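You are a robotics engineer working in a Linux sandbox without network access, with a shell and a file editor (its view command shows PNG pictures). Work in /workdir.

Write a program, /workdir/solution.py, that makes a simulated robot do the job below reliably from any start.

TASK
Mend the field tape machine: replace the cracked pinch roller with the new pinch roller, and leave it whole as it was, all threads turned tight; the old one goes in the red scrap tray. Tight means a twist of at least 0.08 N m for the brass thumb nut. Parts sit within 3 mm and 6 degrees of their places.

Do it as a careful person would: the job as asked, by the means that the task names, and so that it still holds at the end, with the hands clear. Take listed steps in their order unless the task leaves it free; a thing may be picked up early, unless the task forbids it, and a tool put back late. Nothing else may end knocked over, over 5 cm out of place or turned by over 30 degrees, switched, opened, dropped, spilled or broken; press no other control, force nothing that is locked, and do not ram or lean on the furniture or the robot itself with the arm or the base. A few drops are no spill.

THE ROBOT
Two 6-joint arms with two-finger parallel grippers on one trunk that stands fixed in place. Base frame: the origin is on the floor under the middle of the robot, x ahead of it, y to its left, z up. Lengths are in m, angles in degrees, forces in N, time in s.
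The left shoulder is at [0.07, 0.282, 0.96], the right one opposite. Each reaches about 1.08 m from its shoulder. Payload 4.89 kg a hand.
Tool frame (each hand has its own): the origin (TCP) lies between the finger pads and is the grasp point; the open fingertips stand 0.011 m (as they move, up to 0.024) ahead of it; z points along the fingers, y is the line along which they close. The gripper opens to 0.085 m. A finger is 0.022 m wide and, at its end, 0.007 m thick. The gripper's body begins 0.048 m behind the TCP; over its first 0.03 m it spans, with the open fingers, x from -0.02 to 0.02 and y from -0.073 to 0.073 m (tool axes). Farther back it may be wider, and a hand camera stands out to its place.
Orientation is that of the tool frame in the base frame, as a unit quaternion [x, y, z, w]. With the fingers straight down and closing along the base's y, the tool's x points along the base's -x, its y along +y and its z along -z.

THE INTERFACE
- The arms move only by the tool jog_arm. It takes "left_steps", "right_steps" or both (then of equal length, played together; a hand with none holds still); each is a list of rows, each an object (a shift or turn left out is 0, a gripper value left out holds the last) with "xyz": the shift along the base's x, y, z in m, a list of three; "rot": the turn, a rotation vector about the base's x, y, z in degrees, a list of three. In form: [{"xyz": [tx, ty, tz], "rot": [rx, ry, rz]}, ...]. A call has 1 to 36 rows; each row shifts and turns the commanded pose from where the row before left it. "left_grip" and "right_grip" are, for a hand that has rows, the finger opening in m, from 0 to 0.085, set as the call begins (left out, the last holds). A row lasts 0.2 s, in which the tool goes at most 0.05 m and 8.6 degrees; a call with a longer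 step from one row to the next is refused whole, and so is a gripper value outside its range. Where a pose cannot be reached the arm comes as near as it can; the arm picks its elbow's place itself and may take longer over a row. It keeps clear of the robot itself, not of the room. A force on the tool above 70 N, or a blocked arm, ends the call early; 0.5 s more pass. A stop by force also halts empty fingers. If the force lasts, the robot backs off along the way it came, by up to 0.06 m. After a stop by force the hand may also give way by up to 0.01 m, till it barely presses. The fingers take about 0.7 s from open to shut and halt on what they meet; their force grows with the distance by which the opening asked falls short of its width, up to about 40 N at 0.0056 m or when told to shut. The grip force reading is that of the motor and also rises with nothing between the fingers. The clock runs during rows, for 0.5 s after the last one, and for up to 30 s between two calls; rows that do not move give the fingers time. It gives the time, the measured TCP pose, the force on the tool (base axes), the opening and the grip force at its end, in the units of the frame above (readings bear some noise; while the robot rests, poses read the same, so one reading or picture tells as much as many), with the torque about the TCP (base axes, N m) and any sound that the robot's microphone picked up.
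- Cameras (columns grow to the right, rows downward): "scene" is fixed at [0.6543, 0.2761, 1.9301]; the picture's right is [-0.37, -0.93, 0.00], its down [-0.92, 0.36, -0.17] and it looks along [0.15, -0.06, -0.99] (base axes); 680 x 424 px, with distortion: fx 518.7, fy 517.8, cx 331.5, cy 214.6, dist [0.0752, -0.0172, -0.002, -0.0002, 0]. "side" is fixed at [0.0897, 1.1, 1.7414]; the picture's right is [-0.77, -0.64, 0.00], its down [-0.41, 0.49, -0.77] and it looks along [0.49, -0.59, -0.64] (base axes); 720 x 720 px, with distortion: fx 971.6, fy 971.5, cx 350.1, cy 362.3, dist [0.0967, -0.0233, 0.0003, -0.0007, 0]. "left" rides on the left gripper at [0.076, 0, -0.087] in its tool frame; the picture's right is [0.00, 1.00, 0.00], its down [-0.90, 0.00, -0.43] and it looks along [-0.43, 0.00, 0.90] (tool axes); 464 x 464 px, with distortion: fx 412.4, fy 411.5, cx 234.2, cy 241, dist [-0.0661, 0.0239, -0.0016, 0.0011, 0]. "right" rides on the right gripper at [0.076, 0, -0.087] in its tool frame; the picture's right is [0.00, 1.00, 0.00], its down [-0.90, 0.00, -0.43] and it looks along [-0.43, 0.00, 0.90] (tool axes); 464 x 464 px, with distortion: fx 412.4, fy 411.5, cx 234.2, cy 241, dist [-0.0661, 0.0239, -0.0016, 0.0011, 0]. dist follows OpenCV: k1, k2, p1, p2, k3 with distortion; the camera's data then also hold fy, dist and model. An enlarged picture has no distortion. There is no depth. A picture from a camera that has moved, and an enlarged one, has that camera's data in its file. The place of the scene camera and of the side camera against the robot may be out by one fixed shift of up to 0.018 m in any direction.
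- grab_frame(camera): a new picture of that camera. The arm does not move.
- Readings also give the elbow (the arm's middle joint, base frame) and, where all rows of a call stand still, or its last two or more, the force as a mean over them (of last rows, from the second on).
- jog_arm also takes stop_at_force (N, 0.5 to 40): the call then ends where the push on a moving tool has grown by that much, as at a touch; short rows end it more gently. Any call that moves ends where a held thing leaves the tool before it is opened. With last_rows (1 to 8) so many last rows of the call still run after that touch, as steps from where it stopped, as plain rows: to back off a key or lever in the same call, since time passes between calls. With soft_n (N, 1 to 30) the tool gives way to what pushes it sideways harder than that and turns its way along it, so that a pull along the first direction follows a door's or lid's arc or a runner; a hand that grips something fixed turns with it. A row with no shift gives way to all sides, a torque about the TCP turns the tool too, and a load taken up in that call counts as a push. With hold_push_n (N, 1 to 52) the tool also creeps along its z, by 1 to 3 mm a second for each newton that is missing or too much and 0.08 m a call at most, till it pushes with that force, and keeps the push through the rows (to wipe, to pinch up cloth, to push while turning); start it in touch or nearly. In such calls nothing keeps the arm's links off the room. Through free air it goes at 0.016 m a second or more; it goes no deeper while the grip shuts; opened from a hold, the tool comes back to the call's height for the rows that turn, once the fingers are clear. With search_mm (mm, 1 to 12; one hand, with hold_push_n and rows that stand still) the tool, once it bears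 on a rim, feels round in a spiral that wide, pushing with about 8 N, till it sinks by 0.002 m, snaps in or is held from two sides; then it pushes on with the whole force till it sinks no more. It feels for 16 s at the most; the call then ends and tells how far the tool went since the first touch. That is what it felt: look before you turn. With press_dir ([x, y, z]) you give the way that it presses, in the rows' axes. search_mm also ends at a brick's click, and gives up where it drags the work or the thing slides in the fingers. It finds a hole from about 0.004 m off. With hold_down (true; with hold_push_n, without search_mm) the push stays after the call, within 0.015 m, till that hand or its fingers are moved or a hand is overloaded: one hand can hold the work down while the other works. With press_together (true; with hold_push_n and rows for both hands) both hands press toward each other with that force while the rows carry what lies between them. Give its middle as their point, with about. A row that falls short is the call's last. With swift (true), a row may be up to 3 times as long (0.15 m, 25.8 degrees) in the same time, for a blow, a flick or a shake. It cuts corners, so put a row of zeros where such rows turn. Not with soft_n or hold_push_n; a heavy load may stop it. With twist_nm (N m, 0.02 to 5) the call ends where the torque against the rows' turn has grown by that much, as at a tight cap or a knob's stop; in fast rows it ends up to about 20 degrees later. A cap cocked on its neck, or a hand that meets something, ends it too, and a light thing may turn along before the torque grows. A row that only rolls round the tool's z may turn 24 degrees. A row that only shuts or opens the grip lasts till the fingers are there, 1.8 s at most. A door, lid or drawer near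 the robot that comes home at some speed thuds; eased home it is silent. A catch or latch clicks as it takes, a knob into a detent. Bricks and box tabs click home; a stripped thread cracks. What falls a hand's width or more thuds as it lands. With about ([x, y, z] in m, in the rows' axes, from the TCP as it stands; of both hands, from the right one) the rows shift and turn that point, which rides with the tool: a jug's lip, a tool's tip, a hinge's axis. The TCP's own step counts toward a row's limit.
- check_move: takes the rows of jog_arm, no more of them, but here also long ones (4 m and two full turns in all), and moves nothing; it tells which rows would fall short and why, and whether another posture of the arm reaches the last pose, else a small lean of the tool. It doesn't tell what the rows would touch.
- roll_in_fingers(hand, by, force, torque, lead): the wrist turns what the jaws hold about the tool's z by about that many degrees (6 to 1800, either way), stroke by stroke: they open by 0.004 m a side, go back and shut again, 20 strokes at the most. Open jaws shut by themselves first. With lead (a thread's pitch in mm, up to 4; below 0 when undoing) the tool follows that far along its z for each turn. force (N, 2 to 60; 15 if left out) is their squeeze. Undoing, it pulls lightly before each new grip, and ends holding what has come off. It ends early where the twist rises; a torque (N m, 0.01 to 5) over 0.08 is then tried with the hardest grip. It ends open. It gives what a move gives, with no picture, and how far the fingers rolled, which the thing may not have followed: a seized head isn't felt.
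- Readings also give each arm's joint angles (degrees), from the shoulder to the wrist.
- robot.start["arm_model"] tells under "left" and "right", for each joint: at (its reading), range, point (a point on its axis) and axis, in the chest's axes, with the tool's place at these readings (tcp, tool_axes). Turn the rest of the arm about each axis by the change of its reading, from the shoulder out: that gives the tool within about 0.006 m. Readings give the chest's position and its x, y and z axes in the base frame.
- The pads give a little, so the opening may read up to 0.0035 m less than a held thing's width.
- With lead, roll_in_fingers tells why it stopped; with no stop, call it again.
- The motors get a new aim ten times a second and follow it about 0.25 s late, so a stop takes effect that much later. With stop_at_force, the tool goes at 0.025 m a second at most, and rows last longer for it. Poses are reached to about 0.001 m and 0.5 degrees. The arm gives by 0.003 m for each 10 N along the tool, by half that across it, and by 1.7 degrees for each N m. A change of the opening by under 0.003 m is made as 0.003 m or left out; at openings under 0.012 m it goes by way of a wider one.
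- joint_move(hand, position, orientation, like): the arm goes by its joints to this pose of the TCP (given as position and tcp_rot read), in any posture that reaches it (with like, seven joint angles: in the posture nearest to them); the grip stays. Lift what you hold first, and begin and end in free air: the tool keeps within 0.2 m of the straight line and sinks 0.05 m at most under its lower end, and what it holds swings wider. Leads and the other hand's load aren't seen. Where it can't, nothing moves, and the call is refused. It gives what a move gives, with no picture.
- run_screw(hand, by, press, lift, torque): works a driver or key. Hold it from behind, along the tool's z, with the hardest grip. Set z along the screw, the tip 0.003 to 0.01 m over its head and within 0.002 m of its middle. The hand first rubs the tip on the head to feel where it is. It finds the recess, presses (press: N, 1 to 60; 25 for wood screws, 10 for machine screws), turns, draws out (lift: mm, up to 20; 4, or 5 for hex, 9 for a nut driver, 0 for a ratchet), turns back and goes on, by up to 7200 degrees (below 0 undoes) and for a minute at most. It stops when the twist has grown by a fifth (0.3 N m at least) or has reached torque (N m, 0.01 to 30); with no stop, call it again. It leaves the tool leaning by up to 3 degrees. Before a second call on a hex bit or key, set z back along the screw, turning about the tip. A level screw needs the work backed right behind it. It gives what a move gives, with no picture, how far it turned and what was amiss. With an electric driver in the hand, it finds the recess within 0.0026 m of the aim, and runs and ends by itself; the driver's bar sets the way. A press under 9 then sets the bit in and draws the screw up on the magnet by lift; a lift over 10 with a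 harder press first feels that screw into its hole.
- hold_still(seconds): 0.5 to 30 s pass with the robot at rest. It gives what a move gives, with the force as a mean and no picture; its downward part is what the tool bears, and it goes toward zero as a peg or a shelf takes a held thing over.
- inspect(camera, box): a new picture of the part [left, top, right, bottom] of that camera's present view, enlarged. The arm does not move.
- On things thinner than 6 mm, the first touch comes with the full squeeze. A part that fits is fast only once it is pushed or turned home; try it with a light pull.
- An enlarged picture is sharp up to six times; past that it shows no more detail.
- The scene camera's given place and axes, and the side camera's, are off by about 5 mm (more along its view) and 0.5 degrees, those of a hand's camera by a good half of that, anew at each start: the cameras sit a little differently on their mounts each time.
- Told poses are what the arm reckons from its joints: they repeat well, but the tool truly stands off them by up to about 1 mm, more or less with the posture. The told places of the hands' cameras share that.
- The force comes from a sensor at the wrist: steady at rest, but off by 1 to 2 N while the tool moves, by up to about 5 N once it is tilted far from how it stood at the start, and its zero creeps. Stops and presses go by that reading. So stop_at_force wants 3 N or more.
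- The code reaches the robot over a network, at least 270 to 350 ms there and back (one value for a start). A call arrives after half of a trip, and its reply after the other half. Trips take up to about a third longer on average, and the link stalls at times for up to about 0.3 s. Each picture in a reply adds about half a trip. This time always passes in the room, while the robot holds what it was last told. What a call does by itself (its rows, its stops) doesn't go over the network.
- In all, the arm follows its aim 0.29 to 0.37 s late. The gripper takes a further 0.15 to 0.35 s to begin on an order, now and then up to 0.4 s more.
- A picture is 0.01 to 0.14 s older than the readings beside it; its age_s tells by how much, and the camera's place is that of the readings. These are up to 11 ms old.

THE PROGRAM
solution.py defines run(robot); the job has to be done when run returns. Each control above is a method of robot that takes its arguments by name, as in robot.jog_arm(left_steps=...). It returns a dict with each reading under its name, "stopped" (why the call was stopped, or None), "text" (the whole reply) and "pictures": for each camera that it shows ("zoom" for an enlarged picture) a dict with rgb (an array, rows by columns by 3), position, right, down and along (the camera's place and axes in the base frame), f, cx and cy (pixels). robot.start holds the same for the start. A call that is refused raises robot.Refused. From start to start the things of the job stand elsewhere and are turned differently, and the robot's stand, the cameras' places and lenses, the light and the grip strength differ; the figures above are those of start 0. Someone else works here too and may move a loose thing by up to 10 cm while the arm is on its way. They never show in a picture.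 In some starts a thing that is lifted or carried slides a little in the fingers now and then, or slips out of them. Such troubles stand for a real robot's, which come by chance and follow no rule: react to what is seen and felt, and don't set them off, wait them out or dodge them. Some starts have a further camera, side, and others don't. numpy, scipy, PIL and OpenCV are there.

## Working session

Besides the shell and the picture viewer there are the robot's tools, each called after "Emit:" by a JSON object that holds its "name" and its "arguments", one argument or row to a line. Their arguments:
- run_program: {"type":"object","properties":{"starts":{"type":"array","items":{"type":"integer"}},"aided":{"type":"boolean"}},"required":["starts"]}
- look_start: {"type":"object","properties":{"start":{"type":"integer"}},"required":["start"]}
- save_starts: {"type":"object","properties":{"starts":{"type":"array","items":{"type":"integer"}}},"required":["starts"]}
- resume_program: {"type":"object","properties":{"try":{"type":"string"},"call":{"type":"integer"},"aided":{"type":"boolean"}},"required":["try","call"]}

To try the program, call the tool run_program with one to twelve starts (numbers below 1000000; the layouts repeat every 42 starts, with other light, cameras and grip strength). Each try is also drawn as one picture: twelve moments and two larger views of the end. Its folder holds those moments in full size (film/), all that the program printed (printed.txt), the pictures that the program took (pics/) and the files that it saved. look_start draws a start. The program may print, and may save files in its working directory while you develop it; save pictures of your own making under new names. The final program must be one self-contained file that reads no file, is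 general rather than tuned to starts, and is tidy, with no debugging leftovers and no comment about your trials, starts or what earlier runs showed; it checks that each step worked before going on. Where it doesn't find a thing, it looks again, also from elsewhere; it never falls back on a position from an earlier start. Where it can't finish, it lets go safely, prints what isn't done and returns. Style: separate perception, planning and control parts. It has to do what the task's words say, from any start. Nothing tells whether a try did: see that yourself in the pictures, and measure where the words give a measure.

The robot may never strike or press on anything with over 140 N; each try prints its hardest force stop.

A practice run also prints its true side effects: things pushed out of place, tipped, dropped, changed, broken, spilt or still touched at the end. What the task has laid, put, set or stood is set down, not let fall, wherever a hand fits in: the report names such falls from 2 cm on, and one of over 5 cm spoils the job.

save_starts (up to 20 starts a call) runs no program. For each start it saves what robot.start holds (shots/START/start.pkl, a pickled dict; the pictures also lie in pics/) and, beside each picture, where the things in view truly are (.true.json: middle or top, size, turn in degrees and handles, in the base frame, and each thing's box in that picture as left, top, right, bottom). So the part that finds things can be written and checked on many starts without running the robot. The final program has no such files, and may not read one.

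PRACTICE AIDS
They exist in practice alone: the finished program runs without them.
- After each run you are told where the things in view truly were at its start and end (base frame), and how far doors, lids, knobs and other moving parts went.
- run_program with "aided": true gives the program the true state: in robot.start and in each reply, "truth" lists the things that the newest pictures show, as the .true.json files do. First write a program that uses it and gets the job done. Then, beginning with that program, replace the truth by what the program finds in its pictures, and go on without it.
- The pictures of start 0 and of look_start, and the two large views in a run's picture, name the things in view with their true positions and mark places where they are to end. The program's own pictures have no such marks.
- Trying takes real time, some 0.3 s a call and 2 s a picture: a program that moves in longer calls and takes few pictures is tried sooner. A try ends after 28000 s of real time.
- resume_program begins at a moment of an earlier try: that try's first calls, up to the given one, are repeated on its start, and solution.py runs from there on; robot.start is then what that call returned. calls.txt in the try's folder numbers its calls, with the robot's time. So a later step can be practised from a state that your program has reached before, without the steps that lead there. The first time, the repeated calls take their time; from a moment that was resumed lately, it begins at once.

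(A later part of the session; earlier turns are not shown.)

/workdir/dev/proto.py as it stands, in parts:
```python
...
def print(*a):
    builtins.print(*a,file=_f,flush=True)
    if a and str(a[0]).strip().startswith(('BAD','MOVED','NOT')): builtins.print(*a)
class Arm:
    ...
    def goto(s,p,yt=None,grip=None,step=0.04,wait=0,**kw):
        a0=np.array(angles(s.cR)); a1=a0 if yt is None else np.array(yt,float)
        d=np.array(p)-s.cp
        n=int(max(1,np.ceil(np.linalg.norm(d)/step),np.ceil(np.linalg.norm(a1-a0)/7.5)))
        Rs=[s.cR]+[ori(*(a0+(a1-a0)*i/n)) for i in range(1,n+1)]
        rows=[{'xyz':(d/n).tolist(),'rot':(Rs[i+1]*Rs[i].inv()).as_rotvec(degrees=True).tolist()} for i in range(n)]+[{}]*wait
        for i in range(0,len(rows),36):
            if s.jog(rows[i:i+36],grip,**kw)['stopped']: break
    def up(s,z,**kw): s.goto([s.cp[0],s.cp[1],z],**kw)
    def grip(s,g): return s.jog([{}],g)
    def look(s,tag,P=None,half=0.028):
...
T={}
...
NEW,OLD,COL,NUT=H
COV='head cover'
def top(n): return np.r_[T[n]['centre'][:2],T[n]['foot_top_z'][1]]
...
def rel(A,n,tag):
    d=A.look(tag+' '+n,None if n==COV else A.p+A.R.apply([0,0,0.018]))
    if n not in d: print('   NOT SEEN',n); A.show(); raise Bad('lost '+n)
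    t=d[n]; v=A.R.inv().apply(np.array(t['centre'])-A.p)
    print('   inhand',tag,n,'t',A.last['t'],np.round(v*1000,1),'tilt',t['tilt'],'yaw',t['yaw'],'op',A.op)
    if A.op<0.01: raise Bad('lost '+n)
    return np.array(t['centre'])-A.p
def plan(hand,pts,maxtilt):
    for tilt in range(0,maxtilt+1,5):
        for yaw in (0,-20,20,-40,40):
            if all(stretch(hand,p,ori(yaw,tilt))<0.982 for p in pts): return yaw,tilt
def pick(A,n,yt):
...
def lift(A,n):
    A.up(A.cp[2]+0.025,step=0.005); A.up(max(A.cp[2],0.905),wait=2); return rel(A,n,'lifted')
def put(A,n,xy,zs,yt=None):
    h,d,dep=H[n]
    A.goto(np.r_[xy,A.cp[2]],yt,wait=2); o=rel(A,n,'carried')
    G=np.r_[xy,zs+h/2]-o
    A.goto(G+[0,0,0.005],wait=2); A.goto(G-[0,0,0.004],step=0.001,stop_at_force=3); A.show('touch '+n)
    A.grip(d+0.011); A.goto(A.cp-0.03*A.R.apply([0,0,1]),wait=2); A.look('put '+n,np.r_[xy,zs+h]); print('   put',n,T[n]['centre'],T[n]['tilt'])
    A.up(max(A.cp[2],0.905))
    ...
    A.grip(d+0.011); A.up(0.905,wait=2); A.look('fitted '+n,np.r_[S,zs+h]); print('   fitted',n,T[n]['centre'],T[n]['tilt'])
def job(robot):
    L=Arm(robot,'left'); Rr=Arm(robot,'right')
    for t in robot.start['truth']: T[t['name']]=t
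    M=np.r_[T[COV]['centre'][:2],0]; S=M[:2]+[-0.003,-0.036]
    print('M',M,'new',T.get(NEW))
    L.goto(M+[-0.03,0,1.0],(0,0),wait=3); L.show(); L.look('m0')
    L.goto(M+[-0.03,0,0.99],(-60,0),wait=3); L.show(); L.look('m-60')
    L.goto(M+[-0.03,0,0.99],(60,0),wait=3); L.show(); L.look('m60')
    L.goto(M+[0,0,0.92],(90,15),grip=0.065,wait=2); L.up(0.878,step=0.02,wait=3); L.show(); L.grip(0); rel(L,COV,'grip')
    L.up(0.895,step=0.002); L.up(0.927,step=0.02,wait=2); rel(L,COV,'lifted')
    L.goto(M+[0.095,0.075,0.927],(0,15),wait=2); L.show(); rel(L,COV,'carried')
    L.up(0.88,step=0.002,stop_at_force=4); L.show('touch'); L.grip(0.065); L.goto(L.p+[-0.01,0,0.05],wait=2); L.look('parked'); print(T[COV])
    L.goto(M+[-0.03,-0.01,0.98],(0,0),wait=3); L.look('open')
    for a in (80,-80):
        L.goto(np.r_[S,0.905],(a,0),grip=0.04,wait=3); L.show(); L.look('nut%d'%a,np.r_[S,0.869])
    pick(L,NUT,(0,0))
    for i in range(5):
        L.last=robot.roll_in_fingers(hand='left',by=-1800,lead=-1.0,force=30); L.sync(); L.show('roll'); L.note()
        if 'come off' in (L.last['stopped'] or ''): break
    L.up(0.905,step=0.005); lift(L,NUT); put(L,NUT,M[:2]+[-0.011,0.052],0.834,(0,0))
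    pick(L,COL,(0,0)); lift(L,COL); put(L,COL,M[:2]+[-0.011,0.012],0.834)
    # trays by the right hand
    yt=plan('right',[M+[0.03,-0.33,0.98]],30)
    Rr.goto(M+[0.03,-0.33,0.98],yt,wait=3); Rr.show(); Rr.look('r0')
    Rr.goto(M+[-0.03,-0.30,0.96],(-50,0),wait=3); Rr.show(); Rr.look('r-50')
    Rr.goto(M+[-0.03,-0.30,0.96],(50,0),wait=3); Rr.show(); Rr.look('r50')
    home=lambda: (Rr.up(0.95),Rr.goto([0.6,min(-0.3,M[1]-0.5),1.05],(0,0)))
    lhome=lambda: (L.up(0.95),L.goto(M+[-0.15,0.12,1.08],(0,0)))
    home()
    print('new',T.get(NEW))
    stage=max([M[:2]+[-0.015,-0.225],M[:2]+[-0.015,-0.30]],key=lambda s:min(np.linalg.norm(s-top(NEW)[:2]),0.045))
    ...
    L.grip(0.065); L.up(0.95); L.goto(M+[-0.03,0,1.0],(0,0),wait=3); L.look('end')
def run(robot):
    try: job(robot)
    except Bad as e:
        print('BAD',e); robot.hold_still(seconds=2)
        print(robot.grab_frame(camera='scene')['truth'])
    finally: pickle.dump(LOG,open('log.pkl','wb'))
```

```bash
cd /workdir; ls runs/014_start1; grep -v "the reply\|^ *>> [0-9.]* picture" runs/014_start1/log.txt | cut -c1-200 | tail -60; echo; grep "inhand\|put\|fitted\|search\|enter\|heard" runs/014_start2/log.txt | cut -c1-200
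```

```text
calls.txt
film
film.png
log.pkl
log.txt
pics
printed.txt
solution.py
 l t 2.9 p [0.7303, 0.205, 1.0] err [-0.7  0.  -0. ] F [-0.2, 0.8, -0.4] M [-0.12, -0.02, 0.01] op 0.0851 gf 0.1 el 73.5 stop None
 l t 6.6 p [0.7306, 0.2051, 0.9893] err [-0.4  0.1 -0.7] F [-0.3, 0.5, 0.4] M [-0.08, -0.04, 0.02] op 0.0851 gf 0.1 el 74.5 stop None
 l t 12.2 p [0.7306, 0.2051, 0.9896] err [-0.4  0.1 -0.4] F [0.0, -0.5, -0.1] M [0.06, 0.01, 0.01] op 0.0851 gf 0.0 el 74.5 stop None
 l t 17.2 p [0.7609, 0.2051, 0.8775] err [-0.1  0.1 -0.5] F [-0.3, -0.4, 0.1] M [0.01, -0.04, 0.01] op 0.0652 gf 0.1 el 72.2 stop None
   inhand grip head cover t 19.6 [ 6.4  0.  23.9] tilt 0 yaw -90.0 op 0.0468
     >> 22.9 heard: pop
   inhand lifted head cover t 24.7 [ 7.3 -0.3 26.2] tilt 0 yaw -90.0 op 0.0468
 l t 29.1 p [0.8553, 0.2796, 0.9263] err [-0.7 -0.4 -0.7] F [-1.0, 0.0, -0.4] M [-0.01, -0.14, 0.03] op 0.0468 gf 44.6 el 72.2 stop None
   inhand carried head cover t 29.1 [ 6.4 -0.7 26.5] tilt 1 yaw 180.0 op 0.0468
     >> 34.4 stopped in row 20 (left hand): the force on the tool changed by as much as was asked; the commanded pose now lies on the row's line, as far along as the tool got
touch l t 34.4 p [0.8557, 0.2793, 0.8937] err [0. 0. 0.] F [0.2, 0.3, 1.2] M [-0.06, 0.05, 0.02] op 0.0468 gf 44.1 el 73.9 stop stopped in row 20 (left hand): the force on the tool changed by as much 
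{'name': 'head cover', 'centre': [0.856, 0.279, 0.866], 'size': [0.15, 0.047, 0.045], 'yaw': 180.0, 'tilt': 0, 'foot_top_z': [0.843, 0.888]}
 l t 45.1 p [0.7586, 0.1688, 0.9053] err [ 0.6 -0.2  0.3] F [-0.4, -0.3, 0.1] M [0.02, -0.05, 0.02] op 0.04 gf 0.1 el 72.8 stop None
 l t 51.7 p [0.7586, 0.1685, 0.9057] err [ 0.6 -0.5  0.7] F [-0.2, 0.0, -0.2] M [-0.02, -0.01, 0.02] op 0.04 gf 0.1 el 72.8 stop None
down brass thumb nut l t 61.8 p [0.7584, 0.169, 0.8852] err [0.4 0.  0.2] F [-0.4, -0.3, -0.2] M [0.03, -0.06, 0.0] op 0.03 gf 0.0 el 74.2 stop None
grip brass thumb nut l t 63.6 p [0.7584, 0.1693, 0.8853] err [0.4 0.3 0.3] F [-0.6, 1.2, 0.0] M [0.09, -0.08, 0.01] op 0.0188 gf 44.6 el 74.2 stop None
roll l t 126.2 p [0.7578, 0.1691, 0.8877] err [0. 0. 0.] F [-0.3, -0.1, -0.4] M [0.01, -0.04, 0.01] op 0.0288 gf 0.1 el 74.1 stop None
roll l t 190.0 p [0.7581, 0.1694, 0.8899] err [0. 0. 0.] F [-0.4, 0.3, -1.1] M [-0.06, -0.04, 0.02] op 0.0288 gf 0.0 el 73.8 stop None
roll l t 253.8 p [0.7581, 0.1693, 0.8919] err [0. 0. 0.] F [-1.0, 0.0, -0.6] M [-0.01, -0.12, 0.02] op 0.0288 gf 0.1 el 74.6 stop None
roll l t 272.5 p [0.7578, 0.1695, 0.8977] err [0. 0. 0.] F [-0.5, 0.0, -0.8] M [0.0, -0.06, 0.01] op 0.0188 gf 44.7 el 74.1 stop it has come off its thread and is still held
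     >> 272.5 stopped: it has come off its thread and is still held
   inhand lifted brass thumb nut t 277.7 [ 0.6  0.2 22. ] tilt 1 yaw 52.0 op 0.0188
   inhand carried brass thumb nut t 283.4 [ 0.7 -0.1 22.1] tilt 1 yaw -87.0 op 0.0188
     >> 288.4 stopped in row 9 (left hand): the force on the tool changed by as much as was asked; the commanded pose now lies on the row's line, as far along as the tool got
touch brass thumb nut l t 288.4 p [0.7512, 0.2569, 0.8612] err [0. 0. 0.] F [-0.6, 0.2, 0.6] M [-0.03, -0.09, 0.02] op 0.0188 gf 44.8 el 82.5 stop stopped in row 9 (left hand): the force on the tool c
   put brass thumb nut [0.751, 0.257, 0.839] 0
down roller collar l t 301.2 p [0.7578, 0.1693, 0.8773] err [-0.2  0.3  0.3] F [-0.8, 0.1, 0.2] M [-0.01, -0.1, 0.03] op 0.0297 gf 0.1 el 74.7 stop None
grip roller collar l t 302.8 p [0.7578, 0.1693, 0.8774] err [-0.2  0.3  0.4] F [-0.4, 0.0, -0.1] M [-0.01, -0.05, 0.03] op 0.0207 gf 44.4 el 74.7 stop None
   inhand lifted roller collar t 306.6 [-0.2 -0.1 22.1] tilt 0 yaw -90.0 op 0.0207
   inhand carried roller collar t 309.0 [ 0.4 -0.4 22.1] tilt 0 yaw -90.0 op 0.0207
     >> 313.8 stopped in row 9 (left hand): the force on the tool changed by as much as was asked; the commanded pose now lies on the row's line, as far along as the tool got
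touch roller collar l t 313.8 p [0.7501, 0.2181, 0.8601] err [0. 0. 0.] F [-0.6, 0.0, 0.2] M [0.0, -0.06, 0.03] op 0.0207 gf 44.7 el 80.7 stop stopped in row 9 (left hand): the force on the tool chang
   put roller collar [0.75, 0.218, 0.838] 0
 r t 321.8 p [0.7904, -0.1247, 0.9801] err [-0.6  0.3  0.1] F [-0.6, 0.6, 0.5] M [-0.12, -0.08, 0.02] op 0.0851 gf 0.1 el 55.0 stop None
 r t 325.3 p [0.7309, -0.0949, 0.96] err [-0.1  0.1  0. ] F [0.3, 0.3, 1.4] M [-0.07, 0.05, 0.02] op 0.0851 gf 0.0 el 68.1 stop None
 r t 330.2 p [0.731, -0.0952, 0.9601] err [-0.  -0.2  0.1] F [-0.5, 0.5, 0.7] M [-0.09, -0.07, 0.02] op 0.0851 gf 0.1 el 68.0 stop None
new {'name': 'new pinch roller', 'centre': [0.763, -0.11, 0.768], 'size': [0.025, 0.024, 0.014], 'yaw': -128.0, 'tilt': 0, 'foot_top_z': [0.761, 0.775]}
stage [ 0.746 -0.02 ] (0, 0)
down cracked pinch roller l t 342.1 p [0.7583, 0.1684, 0.8646] err [ 0.3 -0.6  0.6] F [-0.4, 0.2, -0.1] M [-0.03, -0.04, 0.01] op 0.0356 gf 0.1 el 75.8 stop None
grip cracked pinch roller l t 343.8 p [0.7583, 0.1687, 0.8647] err [ 0.3 -0.3  0.7] F [-0.3, 1.7, 0.0] M [-0.01, -0.04, 0.01] op 0.0249 gf 45.0 el 75.8 stop None
   inhand lifted cracked pinch roller t 347.6 [ 0.2 -0.8 20.6] tilt 0 yaw -90.0 op 0.0249
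   inhand carried cracked pinch roller t 350.6 [ 0.3 -0.4 20.6] tilt 0 yaw -90.0 op 0.0249
     >> 355.9 stopped in row 10 (left hand): the force on the tool changed by as much as was asked; the commanded pose now lies on the row's line, as far along as the tool got
touch cracked pinch roller l t 355.9 p [0.7465, -0.0195, 0.7887] err [0. 0. 0.] F [-0.4, 0.2, 0.7] M [-0.03, -0.06, 0.02] op 0.0249 gf 45.0 el 60.5 stop stopped in row 10 (left hand): the force on the
   put cracked pinch roller [0.746, -0.02, 0.768] 0
down cracked pinch roller r t 378.2 p [0.7463, -0.0198, 0.7878] err [ 0.3  0.2 -0.2] F [-0.6, -0.3, 1.0] M [0.01, -0.08, 0.01] op 0.0347 gf 0.0 el 65.6 stop None
grip cracked pinch roller r t 379.8 p [0.7463, -0.0199, 0.7879] err [ 0.3  0.1 -0.1] F [-0.3, 0.0, 1.1] M [-0.04, -0.05, 0.01] op 0.0249 gf 44.6 el 65.6 stop None
   inhand lifted cracked pinch roller t 384.0 [ 0.1 -1.1 19.8] tilt 0 yaw -90.0 op 0.0249
   inhand carried cracked pinch roller t 387.0 [ 0.1 -0.2 19.5] tilt 0 yaw -90.0 op 0.0249
     >> 391.9 stopped in row 8 (right hand): the force on the tool changed by as much as was asked; the commanded pose now lies on the row's line, as far along as the tool got
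touch cracked pinch roller r t 391.9 p [0.8016, -0.2093, 0.7861] err [0. 0. 0.] F [-0.5, 0.5, 2.0] M [-0.1, -0.06, 0.04] op 0.0249 gf 44.8 el 71.6 stop stopped in row 8 (right hand): the force on the 
   put cracked pinch roller [0.801, -0.21, 0.766] 0
down new pinch roller l t 412.8 p [0.7623, -0.1106, 0.7896] err [-0.7 -0.6  1.6] F [-1.5, 0.7, 4.0] M [-0.04, -0.04, 0.03] op 0.0356 gf 0.0 el 37.8 stop None
grip new pinch roller l t 414.7 p [0.7623, -0.1111, 0.7898] err [-0.7 -1.1  1.8] F [-0.9, -0.4, 4.3] M [-0.12, 0.01, 0.02] op 0.0249 gf 44.7 el 37.9 stop None
   inhand lifted new pinch roller t 419.0 [-1.5 -0.9 22. ] tilt 0 yaw -128.0 op 0.0249
     >> 421.6 heard: thud
     >> 421.6 stopped in row 5 (left hand): the held thing left the tool; the commanded pose is now the measured one
   inhand carried new pinch roller t 421.6 [  0.6 -99.1 132.3] tilt 90 yaw 170.0 op 0.0
BAD lost new pinch roller
[{'name': 'new pinch roller', 'centre': [0.758, -0.019, 0.773], 'size': [0.025, 0.024, 0.014], 'yaw': 170.0, 'tilt': 90, 'foot_top_z': [0.761, 0.785]}, {'name': 'roller collar', 'centre': [0.75, 0.218

   inhand grip head cover t 19.1 [ 6.9 -0.1 25.3] tilt 0 yaw -90.0 op 0.0473
     >> 22.4 heard: pop
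   inhand lifted head cover t 24.2 [ 6.6 -0.6 25.6] tilt 0 yaw -90.0 op 0.0473
   inhand carried head cover t 28.5 [ 6.3 -0.3 25.4] tilt 0 yaw -180.0 op 0.0473
   inhand lifted brass thumb nut t 266.3 [-0.   0.3 24. ] tilt 1 yaw 61.0 op 0.0188
   inhand carried brass thumb nut t 272.3 [ 0.1 -0.5 24.1] tilt 1 yaw -89.0 op 0.0188
   put brass thumb nut [0.85, 0.308, 0.839] 0
   inhand lifted roller collar t 294.9 [-0.4 -0.  22.1] tilt 0 yaw -90.0 op 0.0209
   inhand carried roller collar t 297.2 [-0.  -0.7 22.5] tilt 0 yaw -90.0 op 0.0209
   put roller collar [0.851, 0.267, 0.838] 0
   inhand lifted cracked pinch roller t 335.7 [-0.3 -0.  20.7] tilt 0 yaw -91.0 op 0.0249
   inhand carried cracked pinch roller t 338.5 [-0.2 -0.9 19.8] tilt 0 yaw -91.0 op 0.0249
   put cracked pinch roller [0.846, 0.031, 0.768] 0
   inhand lifted cracked pinch roller t 371.9 [-0.4  0.2 21.7] tilt 0 yaw -91.0 op 0.0249
   inhand carried cracked pinch roller t 374.8 [-1.2  0.1 21.8] tilt 0 yaw -91.0 op 0.0249
   put cracked pinch roller [0.9, -0.16, 0.766] 0
   inhand lifted new pinch roller t 398.9 [ 0.  -0.1 24.4] tilt 0 yaw -72.0 op 0.0235
   inhand carried new pinch roller t 401.6 [-0.  -0.2 24.2] tilt 0 yaw -72.0 op 0.0235
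   put new pinch roller [0.845, 0.031, 0.768] 0
   inhand lifted new pinch roller t 434.5 [-1.4 -0.8 20.4] tilt 0 yaw -72.0 op 0.0235
   inhand carried new pinch roller t 437.4 [-1.1 -0.5 20.1] tilt 0 yaw -72.0 op 0.0235
   inhand above new pinch roller t 439.6 [-1.4 -0.5 19.7] tilt 0 yaw -72.0 op 0.0235
enter new pinch roller l t 443.1 p [0.8568, 0.2185, 0.8932] err [0. 0. 0.] F [0.3, 0.2, 0.3] M [-0.02, 0.08, 0.02] op 0.0235 gf 36.1 el 52.6 stop stopped in row 9 (left hand): the force on the tool ch
search l t 446.3 p [0.8563, 0.2187, 0.8835] err [0. 0. 0.] F [-0.1, -0.5, 0.3] M [0.11, 0.01, 0.02] op 0.0235 gf 36.5 el 53.4 stop stopped in row 1 (left hand): it sank and bears again, or is held fro
   fitted new pinch roller [0.858, 0.219, 0.844] 0
   inhand lifted roller collar t 467.1 [ 0.7 -0.8 22. ] tilt 0 yaw -90.0 op 0.0209
   inhand carried roller collar t 469.3 [ 0.7 -0.7 22.8] tilt 0 yaw -90.0 op 0.0209
   inhand above roller collar t 471.7 [ 0.9 -0.9 22.6] tilt 0 yaw -90.0 op 0.0209
enter roller collar l t 475.0 p [0.8592, 0.2198, 0.8905] err [0.5 0.  0.2] F [0.1, -0.4, 0.3] M [0.08, 0.03, 0.02] op 0.0209 gf 35.2 el 52.5 stop None
   fitted roller collar [0.858, 0.219, 0.855] 0
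   inhand lifted brass thumb nut t 494.9 [-0.7 -0.7 21. ] tilt 1 yaw -89.0 op 0.0188
   inhand carried brass thumb nut t 497.3 [-0.6 -0.5 20.9] tilt 1 yaw -89.0 op 0.0188
   inhand above brass thumb nut t 499.4 [-0.7 -0.6 20.5] tilt 1 yaw -89.0 op 0.0188
enter brass thumb nut l t 502.6 p [0.8573, 0.2194, 0.8915] err [0. 0. 0.] F [0.2, -0.1, 0.2] M [0.04, 0.0, 0.02] op 0.0188 gf 35.6 el 52.8 stop stopped in row 9 (left hand): the force on the tool chan
search l t 508.2 p [0.8571, 0.2194, 0.8914] err [0. 0. 0.] F [1.0, -0.8, 1.1] M [0.11, -0.02, 0.01] op 0.0188 gf 36.0 el 53.9 stop stopped in row 1 (left hand): it sank and bears again, or is held fro
   inhand grip head cover t 681.9 [ 6.  -0.6 25.3] tilt 0 yaw 180.0 op 0.0473
   inhand carried head cover t 688.1 [ 7.3  0.3 24.7] tilt 0 yaw -90.0 op 0.0473
     >> 716.2 heard: snap
   inhand home head cover t 716.2 [ 6.8 -0.1 24.7] tilt 0 yaw -90.0 op 0.0467
```

View /workdir/runs/014_start1/film.png

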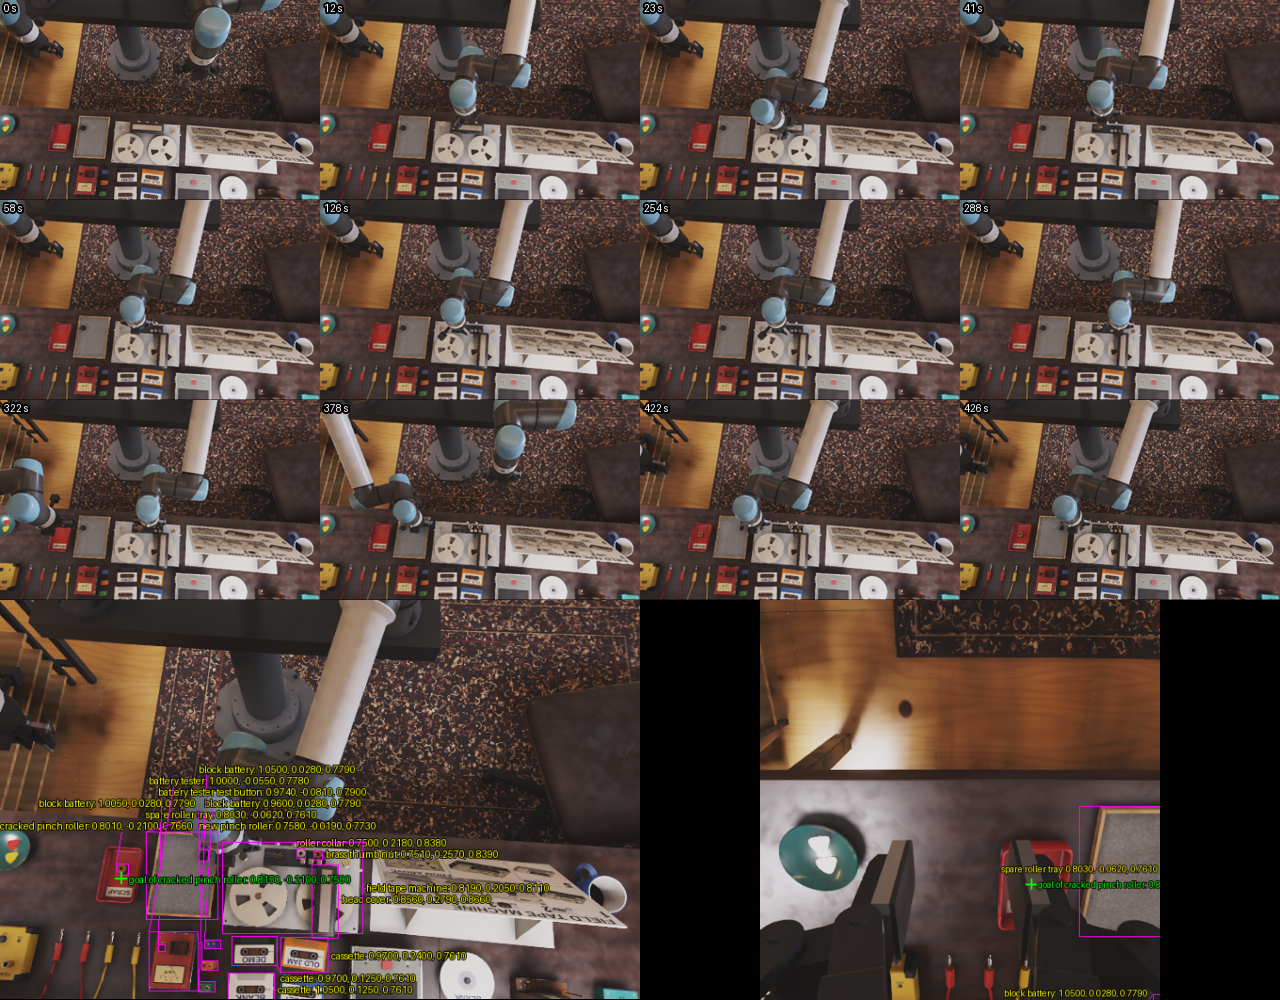

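```bash
cd /workdir; python3 - <<'E'
s=open('dev/proto.py').read()
i=s.index('def job(robot):'); j=s.index('def run(robot):')
new='''def job(robot):
    L=Arm(robot,'left'); Rr=Arm(robot,'right')
    for t in robot.start['truth']: T[t['name']]=t
    M=np.r_[T[COV]['centre'][:2],0]; S=M[:2]+[-0.003,-0.036]
    print('M',M,'new',T.get(NEW))
    L.goto(M+[-0.03,0,1.0],(0,0),wait=3); L.look('m0')
    L.goto(M+[-0.03,0,0.99],(-60,0),wait=3); L.look('m-60')
    L.goto(M+[-0.03,0,0.99],(60,0),wait=3); L.look('m60')
    L.goto(M+[0,0,0.92],(90,15),grip=0.065,wait=2); L.up(0.878,step=0.02,wait=3); L.grip(0)
    L.up(0.895,step=0.002); L.up(0.927,step=0.02)
    L.goto(M+[0.095,0.075,0.927],(0,15),wait=2); rel(L,COV,'carried')
    L.up(0.88,step=0.002,stop_at_force=4); L.grip(0.065); L.goto(L.p+[-0.01,0,0.05])
    L.goto(M+[-0.15,0.12,1.08],(0,0))
    yt=plan('right',[M+[0.03,-0.33,0.98]],30)
    Rr.goto(M+[0.03,-0.33,0.98],yt,wait=3); Rr.look('r0')
    yt=plan('left',[np.r_[top(NEW)[:2],0.905]],15)
    if yt is None:
        yt=plan('right',[np.r_[top(NEW)[:2],0.88]],35); print('relay',yt)
        pick(Rr,NEW,yt); lift(Rr,NEW); put(Rr,NEW,M[:2]+[-0.005,-0.245],0.761)
        yt=plan('left',[np.r_[top(NEW)[:2],0.905]],15)
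    Rr.up(0.95);Rr.goto([0.6,min(-0.3,M[1]-0.5),1.05],(0,0)); L.goto(np.r_[S,0.95])
    pick(L,NEW,yt); lift(L,NEW); put(L,NEW,M[:2]+[-0.009,0.0],0.834)
'''
open('dev/proto2.py','w').write(s[:i]+new+s[j:])
E
cp dev/proto2.py solution.py
```

```text
(no output)
```

Emit:
{"name": "run_program", "arguments": {
  "starts": [3,4,5,6,7,8,9,10,11,12],
  "aided": true
}}

```text
start 3: the program ran to its end; ended at 74 s after 39 calls; force stops 0; side effects: none; picture: runs/015_start3/film.png
truly, at the start (base frame, m): new pinch roller middle [0.857, -0.046, 0.768], turned 155.0 degrees; head cover middle [0.811, 0.255, 0.853], turned -90.0 degrees; red scrap tray top [0.865, -0.16, 0.759], turned -90.0 degrees
truly, at the end (base frame, m): new pinch roller middle [0.801, 0.256, 0.841], turned 153.0 degrees; brass thumb nut middle [0.808, 0.219, 0.864], turned -90.0 degrees; head cover middle [0.907, 0.328, 0.866], turned -180.0 degrees; cracked pinch roller middle [0.808, 0.219, 0.844], turned -90.0 degrees; red scrap tray top [0.865, -0.16, 0.759], turned -90.0 degrees; field tape machine middle [0.869, 0.255, 0.811], turned -90.0 degrees; cassette middle [1.02, 0.29, 0.761], turned -94.0 degrees; cassette middle [1.02, 0.175, 0.761], turned -86.0 degrees; spare roller tray middle [0.862, -0.005, 0.761], turned -93.0 degrees; block battery middle [1.01, 0.078, 0.779], turned -85.0 degrees; tape eraser erase button middle [1.028, 0.47, 0.83], slid to -0.0 (shut 0.0, open 0.004); block battery middle [1.055, 0.078, 0.779], turned -86.0 degrees; cassette middle [1.1, 0.29, 0.761], turned -93.0 degrees; cassette middle [1.1, 0.175, 0.761], turned -86.0 degrees; block battery middle [1.1, 0.078, 0.779], turned -87.0 degrees; tape eraser middle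 [1.08, 0.47, 0.791], turned -90.0 degrees
truly, parts that move: battery tester test button slides from 0 (shut) to 4 (open) mm: -0 at the start, -0 to -0 on the way, -0 at the end; tape eraser erase button slides from 0 (shut) to 4 (open) mm: -0 at the start, -0 to -0 on the way, -0 at the end; mixer synth fader slides from 0 (shut) to 75 (open) mm: -0 at the start, -0 to -0 on the way, -0 at the end; mixer drums fader slides from 0 (shut) to 75 (open) mm: -0 at the start, -0 to -0 on the way, -0 at the end; mixer tape fader slides from 0 (shut) to 75 (open) mm: -0 at the start, -0 to -0 on the way, -0 at the end

start 4: the program ran to its end; ended at 74 s after 39 calls; force stops 0; side effects: none; picture: runs/015_start4/film.png
truly, at the start (base frame, m): new pinch roller middle [0.829, -0.088, 0.768], turned -145.0 degrees; head cover middle [0.711, 0.205, 0.853], turned -90.0 degrees; red scrap tray top [0.765, -0.21, 0.759], turned -90.0 degrees; tape machine leaflet middle [0.75, 0.606, 0.888], turned -93.0 degrees; field tape machine middle [0.769, 0.205, 0.811], turned -90.0 degrees; spare roller tray middle [0.76, -0.059, 0.761], turned -91.0 degrees; red scrap tray middle [0.765, -0.21, 0.767], turned -90.0 degrees
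truly, at the end (base frame, m): new pinch roller middle [0.701, 0.206, 0.841], turned -144.0 degrees; brass thumb nut middle [0.708, 0.169, 0.864], turned -90.0 degrees; head cover middle [0.805, 0.282, 0.866], turned -180.0 degrees; cracked pinch roller middle [0.708, 0.169, 0.844], turned -91.0 degrees; red scrap tray top [0.765, -0.21, 0.759], turned -90.0 degrees; field tape machine middle [0.769, 0.205, 0.811], turned -90.0 degrees; cassette middle [0.92, 0.24, 0.761], turned -94.0 degrees; cassette middle [0.92, 0.125, 0.761], turned -86.0 degrees; block battery middle [0.91, 0.028, 0.779], turned -85.0 degrees; spare roller tray middle [0.76, -0.059, 0.761], turned -91.0 degrees; tape eraser erase button middle [0.928, 0.42, 0.83], slid to -0.0 (shut 0.0, open 0.004); block battery middle [0.955, 0.028, 0.779], turned -86.0 degrees; cassette middle [1.0, 0.24, 0.761], turned -93.0 degrees; red scrap tray middle [0.765, -0.21, 0.767], turned -90.0 degrees; cassette middle [1.0, 0.125, 0.761], turned -86.0 degrees; plectrum middle [0.704, -0.479, 0.76], turned -142.0 degrees
truly, parts that move: tape eraser erase button slides from 0 (shut) to 4 (open) mm: -0 at the start, -0 to -0 on the way, -0 at the end; battery tester test button slides from 0 (shut) to 4 (open) mm: -0 at the start, -0 to -0 on the way, -0 at the end; mixer synth fader slides from 0 (shut) to 75 (open) mm: -0 at the start, -0 to -0 on the way, -0 at the end; mixer drums fader slides from 0 (shut) to 75 (open) mm: -0 at the start, -0 to -0 on the way, -0 at the end; mixer tape fader slides from 0 (shut) to 75 (open) mm: -0 at the start, -0 to -0 on the way, -0 at the end; lead tester test button slides from 0 (shut) to 4 (open) mm: -0 at the start, -0 to -0 on the way, -0 at the end

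start 5: the program ran to its end; ended at 74 s after 39 calls; force stops 0; side effects: none; picture: runs/015_start5/film.png
truly, at the start (base frame, m): new pinch roller middle [0.835, -0.07, 0.768], turned -140.0 degrees; head cover middle [0.811, 0.155, 0.853], turned -90.0 degrees; red scrap tray top [0.865, -0.26, 0.759], turned -90.0 degrees; tape machine leaflet middle [0.862, 0.546, 0.888], turned -90.0 degrees; field tape machine middle [0.869, 0.155, 0.811], turned -90.0 degrees
truly, at the end (base frame, m): new pinch roller middle [0.802, 0.155, 0.841], turned -142.0 degrees; roller collar middle [0.808, 0.118, 0.855], turned -85.0 degrees; head cover middle [0.906, 0.23, 0.866], turned -180.0 degrees; cracked pinch roller middle [0.808, 0.119, 0.844], turned -90.0 degrees; red scrap tray top [0.865, -0.26, 0.759], turned -90.0 degrees; field tape machine middle [0.869, 0.155, 0.811], turned -90.0 degrees; cassette middle [1.02, 0.19, 0.761], turned -94.0 degrees; cassette middle [1.02, 0.075, 0.761], turned -86.0 degrees; spare roller tray middle [0.873, -0.101, 0.761], turned -91.0 degrees; block battery middle [1.01, -0.022, 0.779], turned -85.0 degrees; tape eraser erase button middle [1.028, 0.37, 0.83], slid to -0.0 (shut 0.0, open 0.004); block battery middle [1.055, -0.022, 0.779], turned -86.0 degrees; cassette middle [1.1, 0.19, 0.761], turned -93.0 degrees; cassette middle [1.1, 0.075, 0.761], turned -86.0 degrees; block battery middle [1.1, -0.022, 0.779], turned -87.0 degrees; tape eraser middle [1.08, 0.37, 0.791], turned -90.0 degrees
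truly, parts that move: tape eraser erase button slides from 0 (shut) to 4 (open) mm: -0 at the start, -0 to -0 on the way, -0 at the end; battery tester test button slides from 0 (shut) to 4 (open) mm: -0 at the start, -0 to -0 on the way, -0 at the end; mixer synth fader slides from 0 (shut) to 75 (open) mm: -0 at the start, -0 to -0 on the way, -0 at the end; mixer drums fader slides from 0 (shut) to 75 (open) mm: -0 at the start, -0 to -0 on the way, -0 at the end; mixer tape fader slides from 0 (shut) to 75 (open) mm: -0 at the start, -0 to -0 on the way, -0 at the end

start 6: the program ran to its end; ended at 77 s after 39 calls; force stops 0; side effects: none; picture: runs/015_start6/film.png
truly, at the start (base frame, m): new pinch roller middle [0.788, -0.116, 0.768], turned 5.0 degrees; head cover middle [0.761, 0.205, 0.853], turned -90.0 degrees; red scrap tray top [0.815, -0.21, 0.759], turned -90.0 degrees; tape machine leaflet middle [0.788, 0.611, 0.888], turned -89.0 degrees; field tape machine middle [0.819, 0.205, 0.811], turned -90.0 degrees
truly, at the end (base frame, m): new pinch roller middle [0.752, 0.206, 0.841], turned 0.0 degrees; roller collar middle [0.758, 0.169, 0.855], turned -90.0 degrees; brass thumb nut middle [0.758, 0.169, 0.864], turned -90.0 degrees; head cover middle [0.856, 0.28, 0.866], turned 180.0 degrees; cracked pinch roller middle [0.758, 0.169, 0.844], turned -90.0 degrees; red scrap tray top [0.815, -0.21, 0.759], turned -90.0 degrees; field tape machine middle [0.819, 0.205, 0.811], turned -90.0 degrees; cassette middle [0.97, 0.24, 0.761], turned -94.0 degrees; cassette middle [0.97, 0.125, 0.761], turned -86.0 degrees; block battery middle [0.96, 0.028, 0.779], turned -85.0 degrees; spare roller tray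 middle [0.796, -0.06, 0.761], turned -96.0 degrees; tape eraser erase button middle [0.978, 0.42, 0.83], slid to -0.0 (shut 0.0, open 0.004); cassette middle [1.05, 0.24, 0.761], turned -93.0 degrees; block battery middle [1.005, 0.028, 0.779], turned -86.0 degrees; cassette middle [1.05, 0.125, 0.761], turned -86.0 degrees; red scrap tray middle [0.815, -0.21, 0.767], turned -90.0 degrees
truly, parts that move: tape eraser erase button slides from 0 (shut) to 4 (open) mm: -0 at the start, -0 to -0 on the way, -0 at the end; battery tester test button slides from 0 (shut) to 4 (open) mm: -0 at the start, -0 to -0 on the way, -0 at the end; mixer synth fader slides from 0 (shut) to 75 (open) mm: -0 at the start, -0 to -0 on the way, -0 at the end; mixer drums fader slides from 0 (shut) to 75 (open) mm: -0 at the start, -0 to -0 on the way, -0 at the end; mixer tape fader slides from 0 (shut) to 75 (open) mm: -0 at the start, -0 to -0 on the way, -0 at the end

start 7: the program ran to its end; ended at 75 s after 39 calls; force stops 1, the hardest at 93 N; side effects: none; picture: runs/015_start7/film.png
truly, at the start (base frame, m): new pinch roller middle [0.741, -0.049, 0.768], turned -117.0 degrees; head cover middle [0.761, 0.205, 0.853], turned -90.0 degrees; red scrap tray top [0.815, -0.21, 0.759], turned -90.0 degrees; field tape machine middle [0.819, 0.205, 0.811], turned -90.0 degrees; tape machine leaflet middle [0.807, 0.598, 0.888], turned -86.0 degrees; red scrap tray middle [0.815, -0.21, 0.767], turned -90.0 degrees
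truly, at the end (base frame, m): new pinch roller middle [0.752, 0.206, 0.841], turned -115.0 degrees; roller collar middle [0.758, 0.169, 0.855], turned -90.0 degrees; brass thumb nut middle [0.758, 0.169, 0.864], turned -90.0 degrees; head cover middle [0.856, 0.279, 0.866], turned -180.0 degrees; cracked pinch roller middle [0.758, 0.168, 0.844], turned -90.0 degrees; red scrap tray top [0.815, -0.21, 0.759], turned -90.0 degrees; field tape machine middle [0.819, 0.205, 0.811], turned -90.0 degrees; cassette middle [0.97, 0.24, 0.761], turned -94.0 degrees; cassette middle [0.97, 0.125, 0.761], turned -86.0 degrees; block battery middle [0.96, 0.028, 0.779], turned -85.0 degrees; spare roller tray middle [0.815, -0.06, 0.761], turned -90.0 degrees; tape eraser erase button middle [0.978, 0.42, 0.83], slid to -0.0 (shut 0.0, open 0.004); cassette middle [1.05, 0.24, 0.761], turned -93.0 degrees; block battery middle [1.005, 0.028, 0.779], turned -86.0 degrees; cassette middle [1.05, 0.125, 0.761], turned -86.0 degrees; block battery middle [1.05, 0.028, 0.779], turned -87.0 degrees
truly, parts that move: tape eraser erase button slides from 0 (shut) to 4 (open) mm: -0 at the start, -0 to -0 on the way, -0 at the end; battery tester test button slides from 0 (shut) to 4 (open) mm: -0 at the start, -0 to -0 on the way, -0 at the end; mixer mic fader slides from 0 (shut) to 75 (open) mm: -0 at the start, -0 to -0 on the way, -0 at the end; mixer tape fader slides from 0 (shut) to 75 (open) mm: -0 at the start, -0 to -0 on the way, -0 at the end

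start 8: the program ran to its end; ended at 79 s after 39 calls; force stops 0; side effects: none; picture: runs/015_start8/film.png
truly, at the start (base frame, m): new pinch roller middle [0.844, -0.003, 0.768], turned 72.0 degrees; head cover middle [0.811, 0.205, 0.853], turned -90.0 degrees; red scrap tray top [0.865, -0.21, 0.759], turned -90.0 degrees; tape machine leaflet middle [0.853, 0.599, 0.888], turned -90.0 degrees; field tape machine middle [0.869, 0.205, 0.811], turned -90.0 degrees
truly, at the end (base frame, m): new pinch roller middle [0.802, 0.206, 0.841], turned 71.0 degrees; brass thumb nut middle [0.808, 0.169, 0.864], turned -90.0 degrees; head cover middle [0.906, 0.279, 0.866], turned -180.0 degrees; cracked pinch roller middle [0.808, 0.169, 0.844], turned -90.0 degrees; red scrap tray top [0.865, -0.21, 0.759], turned -90.0 degrees; field tape machine middle [0.869, 0.205, 0.811], turned -90.0 degrees; cassette middle [1.02, 0.24, 0.761], turned -94.0 degrees; cassette middle [1.02, 0.125, 0.761], turned -86.0 degrees; block battery middle [1.01, 0.028, 0.779], turned -85.0 degrees; spare roller tray middle [0.869, -0.062, 0.761], turned -95.0 degrees; tape eraser erase button middle [1.028, 0.42, 0.83], slid to -0.0 (shut 0.0, open 0.004); cassette middle [1.1, 0.24, 0.761], turned -93.0 degrees; block battery middle [1.055, 0.028, 0.779], turned -86.0 degrees; cassette middle [1.1, 0.125, 0.761], turned -86.0 degrees; tape eraser middle [1.08, 0.42, 0.791], turned -90.0 degrees; block battery middle [1.1, 0.028, 0.779], turned -87.0 degrees
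truly, parts that move: tape eraser erase button slides from 0 (shut) to 4 (open) mm: -0 at the start, -0 to -0 on the way, -0 at the end; battery tester test button slides from 0 (shut) to 4 (open) mm: -0 at the start, -0 to -0 on the way, -0 at the end; mixer tape fader slides from 0 (shut) to 75 (open) mm: -0 at the start, -0 to -0 on the way, -0 at the end; mixer mic fader slides from 0 (shut) to 75 (open) mm: -0 at the start, -0 to -0 on the way, -0 at the end

start 9: the program ran to its end; ended at 77 s after 39 calls; force stops 0; side effects: none; picture: runs/015_start9/film.png
truly, at the start (base frame, m): new pinch roller middle [0.757, 0.073, 0.768], turned 156.0 degrees; head cover middle [0.761, 0.305, 0.853], turned -90.0 degrees; red scrap tray top [0.815, -0.11, 0.759], turned -90.0 degrees; field tape machine middle [0.819, 0.305, 0.811], turned -90.0 degrees; red scrap tray middle [0.815, -0.11, 0.767], turned -90.0 degrees; spare roller tray middle [0.82, 0.045, 0.761], turned -91.0 degrees; tape machine leaflet middle [0.813, 0.7, 0.888], turned -87.0 degrees
truly, at the end (base frame, m): new pinch roller middle [0.753, 0.304, 0.841], turned 154.0 degrees; roller collar middle [0.758, 0.269, 0.855], turned -89.0 degrees; brass thumb nut middle [0.758, 0.269, 0.864], turned -90.0 degrees; head cover middle [0.855, 0.379, 0.866], turned -180.0 degrees; cracked pinch roller middle [0.758, 0.269, 0.844], turned -90.0 degrees; red scrap tray top [0.815, -0.11, 0.759], turned -90.0 degrees; field tape machine middle [0.819, 0.305, 0.811], turned -90.0 degrees; cassette middle [0.97, 0.34, 0.761], turned -94.0 degrees; cassette middle [0.97, 0.225, 0.761], turned -86.0 degrees; block battery middle [0.96, 0.128, 0.779], turned -85.0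 degrees; spare roller tray middle [0.82, 0.045, 0.761], turned -91.0 degrees; tape eraser erase button middle [0.978, 0.52, 0.83], slid to -0.0 (shut 0.0, open 0.004); cassette middle [1.05, 0.34, 0.761], turned -93.0 degrees; block battery middle [1.005, 0.128, 0.779], turned -86.0 degrees; plectrum middle [0.754, -0.379, 0.76], turned -142.0 degrees; cassette middle [1.05, 0.225, 0.761], turned -86.0 degrees
truly, parts that move: tape eraser erase button slides from 0 (shut) to 4 (open) mm: -0 at the start, -0 to -0 on the way, -0 at the end; battery tester test button slides from 0 (shut) to 4 (open) mm: -0 at the start, -0 to -0 on the way, -0 at the end; mixer synth fader slides from 0 (shut) to 75 (open) mm: -0 at the start, -0 to -0 on the way, -0 at the end; mixer drums fader slides from 0 (shut) to 75 (open) mm: -0 at the start, -0 to -0 on the way, -0 at the end; mixer tape fader slides from 0 (shut) to 75 (open) mm: -0 at the start, -0 to -0 on the way, -0 at the end

start 10: the program ran to its end; ended at 107 s after 56 calls; force stops 0; side effects: none; picture: runs/015_start10/film.png
truly, at the start (base frame, m): new pinch roller middle [0.946, 0.024, 0.768], turned 137.0 degrees; head cover middle [0.811, 0.305, 0.853], turned -90.0 degrees; red scrap tray top [0.865, -0.11, 0.759], turned -90.0 degrees
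truly, at the end (base frame, m): new pinch roller middle [0.801, 0.307, 0.841], turned 140.0 degrees; roller collar middle [0.808, 0.269, 0.855], turned -90.0 degrees; head cover middle [0.905, 0.381, 0.866], turned -180.0 degrees; cracked pinch roller middle [0.808, 0.268, 0.844], turned -90.0 degrees; red scrap tray top [0.865, -0.11, 0.759], turned -90.0 degrees; field tape machine middle [0.869, 0.305, 0.811], turned -90.0 degrees; cassette middle [1.02, 0.34, 0.761], turned -94.0 degrees; cassette middle [1.02, 0.225, 0.761], turned -86.0 degrees; block battery middle [1.01, 0.128, 0.779], turned -85.0 degrees; spare roller tray middle [0.865, 0.047, 0.761], turned -87.0 degrees; tape eraser erase button middle [1.028, 0.52, 0.83], slid to -0.0 (shut 0.0, open 0.004); cassette middle [1.1, 0.34, 0.761], turned -93.0 degrees; block battery middle [1.055, 0.128, 0.779], turned -86.0 degrees; cassette middle [1.1, 0.225, 0.761], turned -86.0 degrees; plectrum middle [0.804, -0.379, 0.76], turned -142.0 degrees; block battery middle [1.1, 0.128, 0.779], turned -87.0 degrees
truly, parts that move: tape eraser erase button slides from 0 (shut) to 4 (open) mm: -0 at the start, -0 to -0 on the way, -0 at the end; battery tester test button slides from 0 (shut) to 4 (open) mm: -0 at the start, -0 to -0 on the way, -0 at the end; mixer synth fader slides from 0 (shut) to 75 (open) mm: -0 at the start, -0 to -0 on the way, -0 at the end; mixer drums fader slides from 0 (shut) to 75 (open) mm: -0 at the start, -0 to -0 on the way, -0 at the end; mixer tape fader slides from 0 (shut) to 75 (open) mm: -0 at the start, -0 to -0 on the way, -0 at the end

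start 11: the program ran to its end; ended at 77 s after 39 calls; force stops 1, the hardest at 70 N; side effects: none; picture: runs/015_start11/film.png
truly, at the start (base frame, m): new pinch roller middle [0.878, 0.021, 0.768], turned 43.0 degrees; head cover middle [0.761, 0.255, 0.853], turned -90.0 degrees; red scrap tray top [0.815, -0.16, 0.759], turned -90.0 degrees; field tape machine middle [0.819, 0.255, 0.811], turned -90.0 degrees; red scrap tray middle [0.815, -0.16, 0.767], turned -90.0 degrees
truly, at the end (base frame, m): new pinch roller middle [0.753, 0.257, 0.841], turned 40.0 degrees; roller collar middle [0.758, 0.218, 0.855], turned -90.0 degrees; brass thumb nut middle [0.758, 0.219, 0.864], turned -90.0 degrees; head cover middle [0.856, 0.33, 0.866], turned -180.0 degrees; cracked pinch roller middle [0.758, 0.219, 0.844], turned -90.0 degrees; red scrap tray top [0.815, -0.16, 0.759], turned -90.0 degrees; field tape machine middle [0.819, 0.255, 0.811], turned -90.0 degrees; cassette middle [0.97, 0.29, 0.761], turned -94.0 degrees; cassette middle [0.97, 0.175, 0.761], turned -86.0 degrees; block battery middle [0.96, 0.078, 0.779], turned -85.0 degrees; spare roller tray middle [0.807, -0.01, 0.761], turned -97.0 degrees; tape eraser erase button middle [0.978, 0.47, 0.83], slid to -0.0 (shut 0.0, open 0.004); block battery middle [1.005, 0.078, 0.779], turned -86.0 degrees; cassette middle [1.05, 0.29, 0.761], turned -93.0 degrees; cassette middle [1.05, 0.175, 0.761], turned -86.0 degrees; plectrum middle [0.754, -0.429, 0.76], turned -142.0 degrees
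truly, parts that move: tape eraser erase button slides from 0 (shut) to 4 (open) mm: -0 at the start, -0 to -0 on the way, -0 at the end; battery tester test button slides from 0 (shut) to 4 (open) mm: -0 at the start, -0 to -0 on the way, -0 at the end; mixer synth fader slides from 0 (shut) to 75 (open) mm: -0 at the start, -0 to -0 on the way, -0 at the end; mixer drums fader slides from 0 (shut) to 75 (open) mm: -0 at the start, -0 to -0 on the way, -0 at the end; mixer tape fader slides from 0 (shut) to 75 (open) mm: -0 at the start, -0 to -0 on the way, -0 at the end

start 12: the program ran to its end; ended at 108 s after 56 calls; force stops 0; side effects: none; picture: runs/015_start12/film.png
truly, at the start (base frame, m): new pinch roller middle [0.944, 0.047, 0.768], turned -17.0 degrees; head cover middle [0.861, 0.255, 0.853], turned -90.0 degrees; red scrap tray top [0.915, -0.16, 0.759], turned -90.0 degrees; field tape machine middle [0.919, 0.255, 0.811], turned -90.0 degrees
truly, at the end (base frame, m): new pinch roller middle [0.852, 0.256, 0.841], turned -15.0 degrees; roller collar middle [0.858, 0.219, 0.855], turned -91.0 degrees; head cover middle [0.956, 0.329, 0.866], turned -180.0 degrees; cracked pinch roller middle [0.858, 0.218, 0.844], turned -91.0 degrees; red scrap tray top [0.915, -0.16, 0.759], turned -90.0 degrees; field tape machine middle [0.919, 0.255, 0.811], turned -90.0 degrees; cassette middle [1.07, 0.29, 0.761], turned -94.0 degrees; cassette middle [1.07, 0.175, 0.761], turned -86.0 degrees; block battery middle [1.06, 0.078, 0.779], turned -85.0 degrees; spare roller tray middle [0.915, -0.01, 0.761], turned -90.0 degrees; tape eraser erase button middle [1.078, 0.47, 0.83], slid to -0.0 (shut 0.0, open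 0.004); cassette middle [1.15, 0.29, 0.761], turned -93.0 degrees; block battery middle [1.105, 0.078, 0.779], turned -86.0 degrees; cassette middle [1.15, 0.175, 0.761], turned -86.0 degrees; tape eraser middle [1.13, 0.47, 0.791], turned -90.0 degrees; block battery middle [1.15, 0.078, 0.779], turned -87.0 degrees
truly, parts that move: tape eraser erase button slides from 0 (shut) to 4 (open) mm: -0 at the start, -0 to -0 on the way, -0 at the end; battery tester test button slides from 0 (shut) to 4 (open) mm: -0 at the start, -0 to -0 on the way, -0 at the end; mixer synth fader slides from 0 (shut) to 75 (open) mm: -0 at the start, -0 to -0 on the way, -0 at the end; mixer drums fader slides from 0 (shut) to 75 (open) mm: -0 at the start, -0 to -0 on the way, -0 at the end; mixer tape fader slides from 0 (shut) to 75 (open) mm: -0 at the start, -0 to -0 on the way, -0 at the end
```

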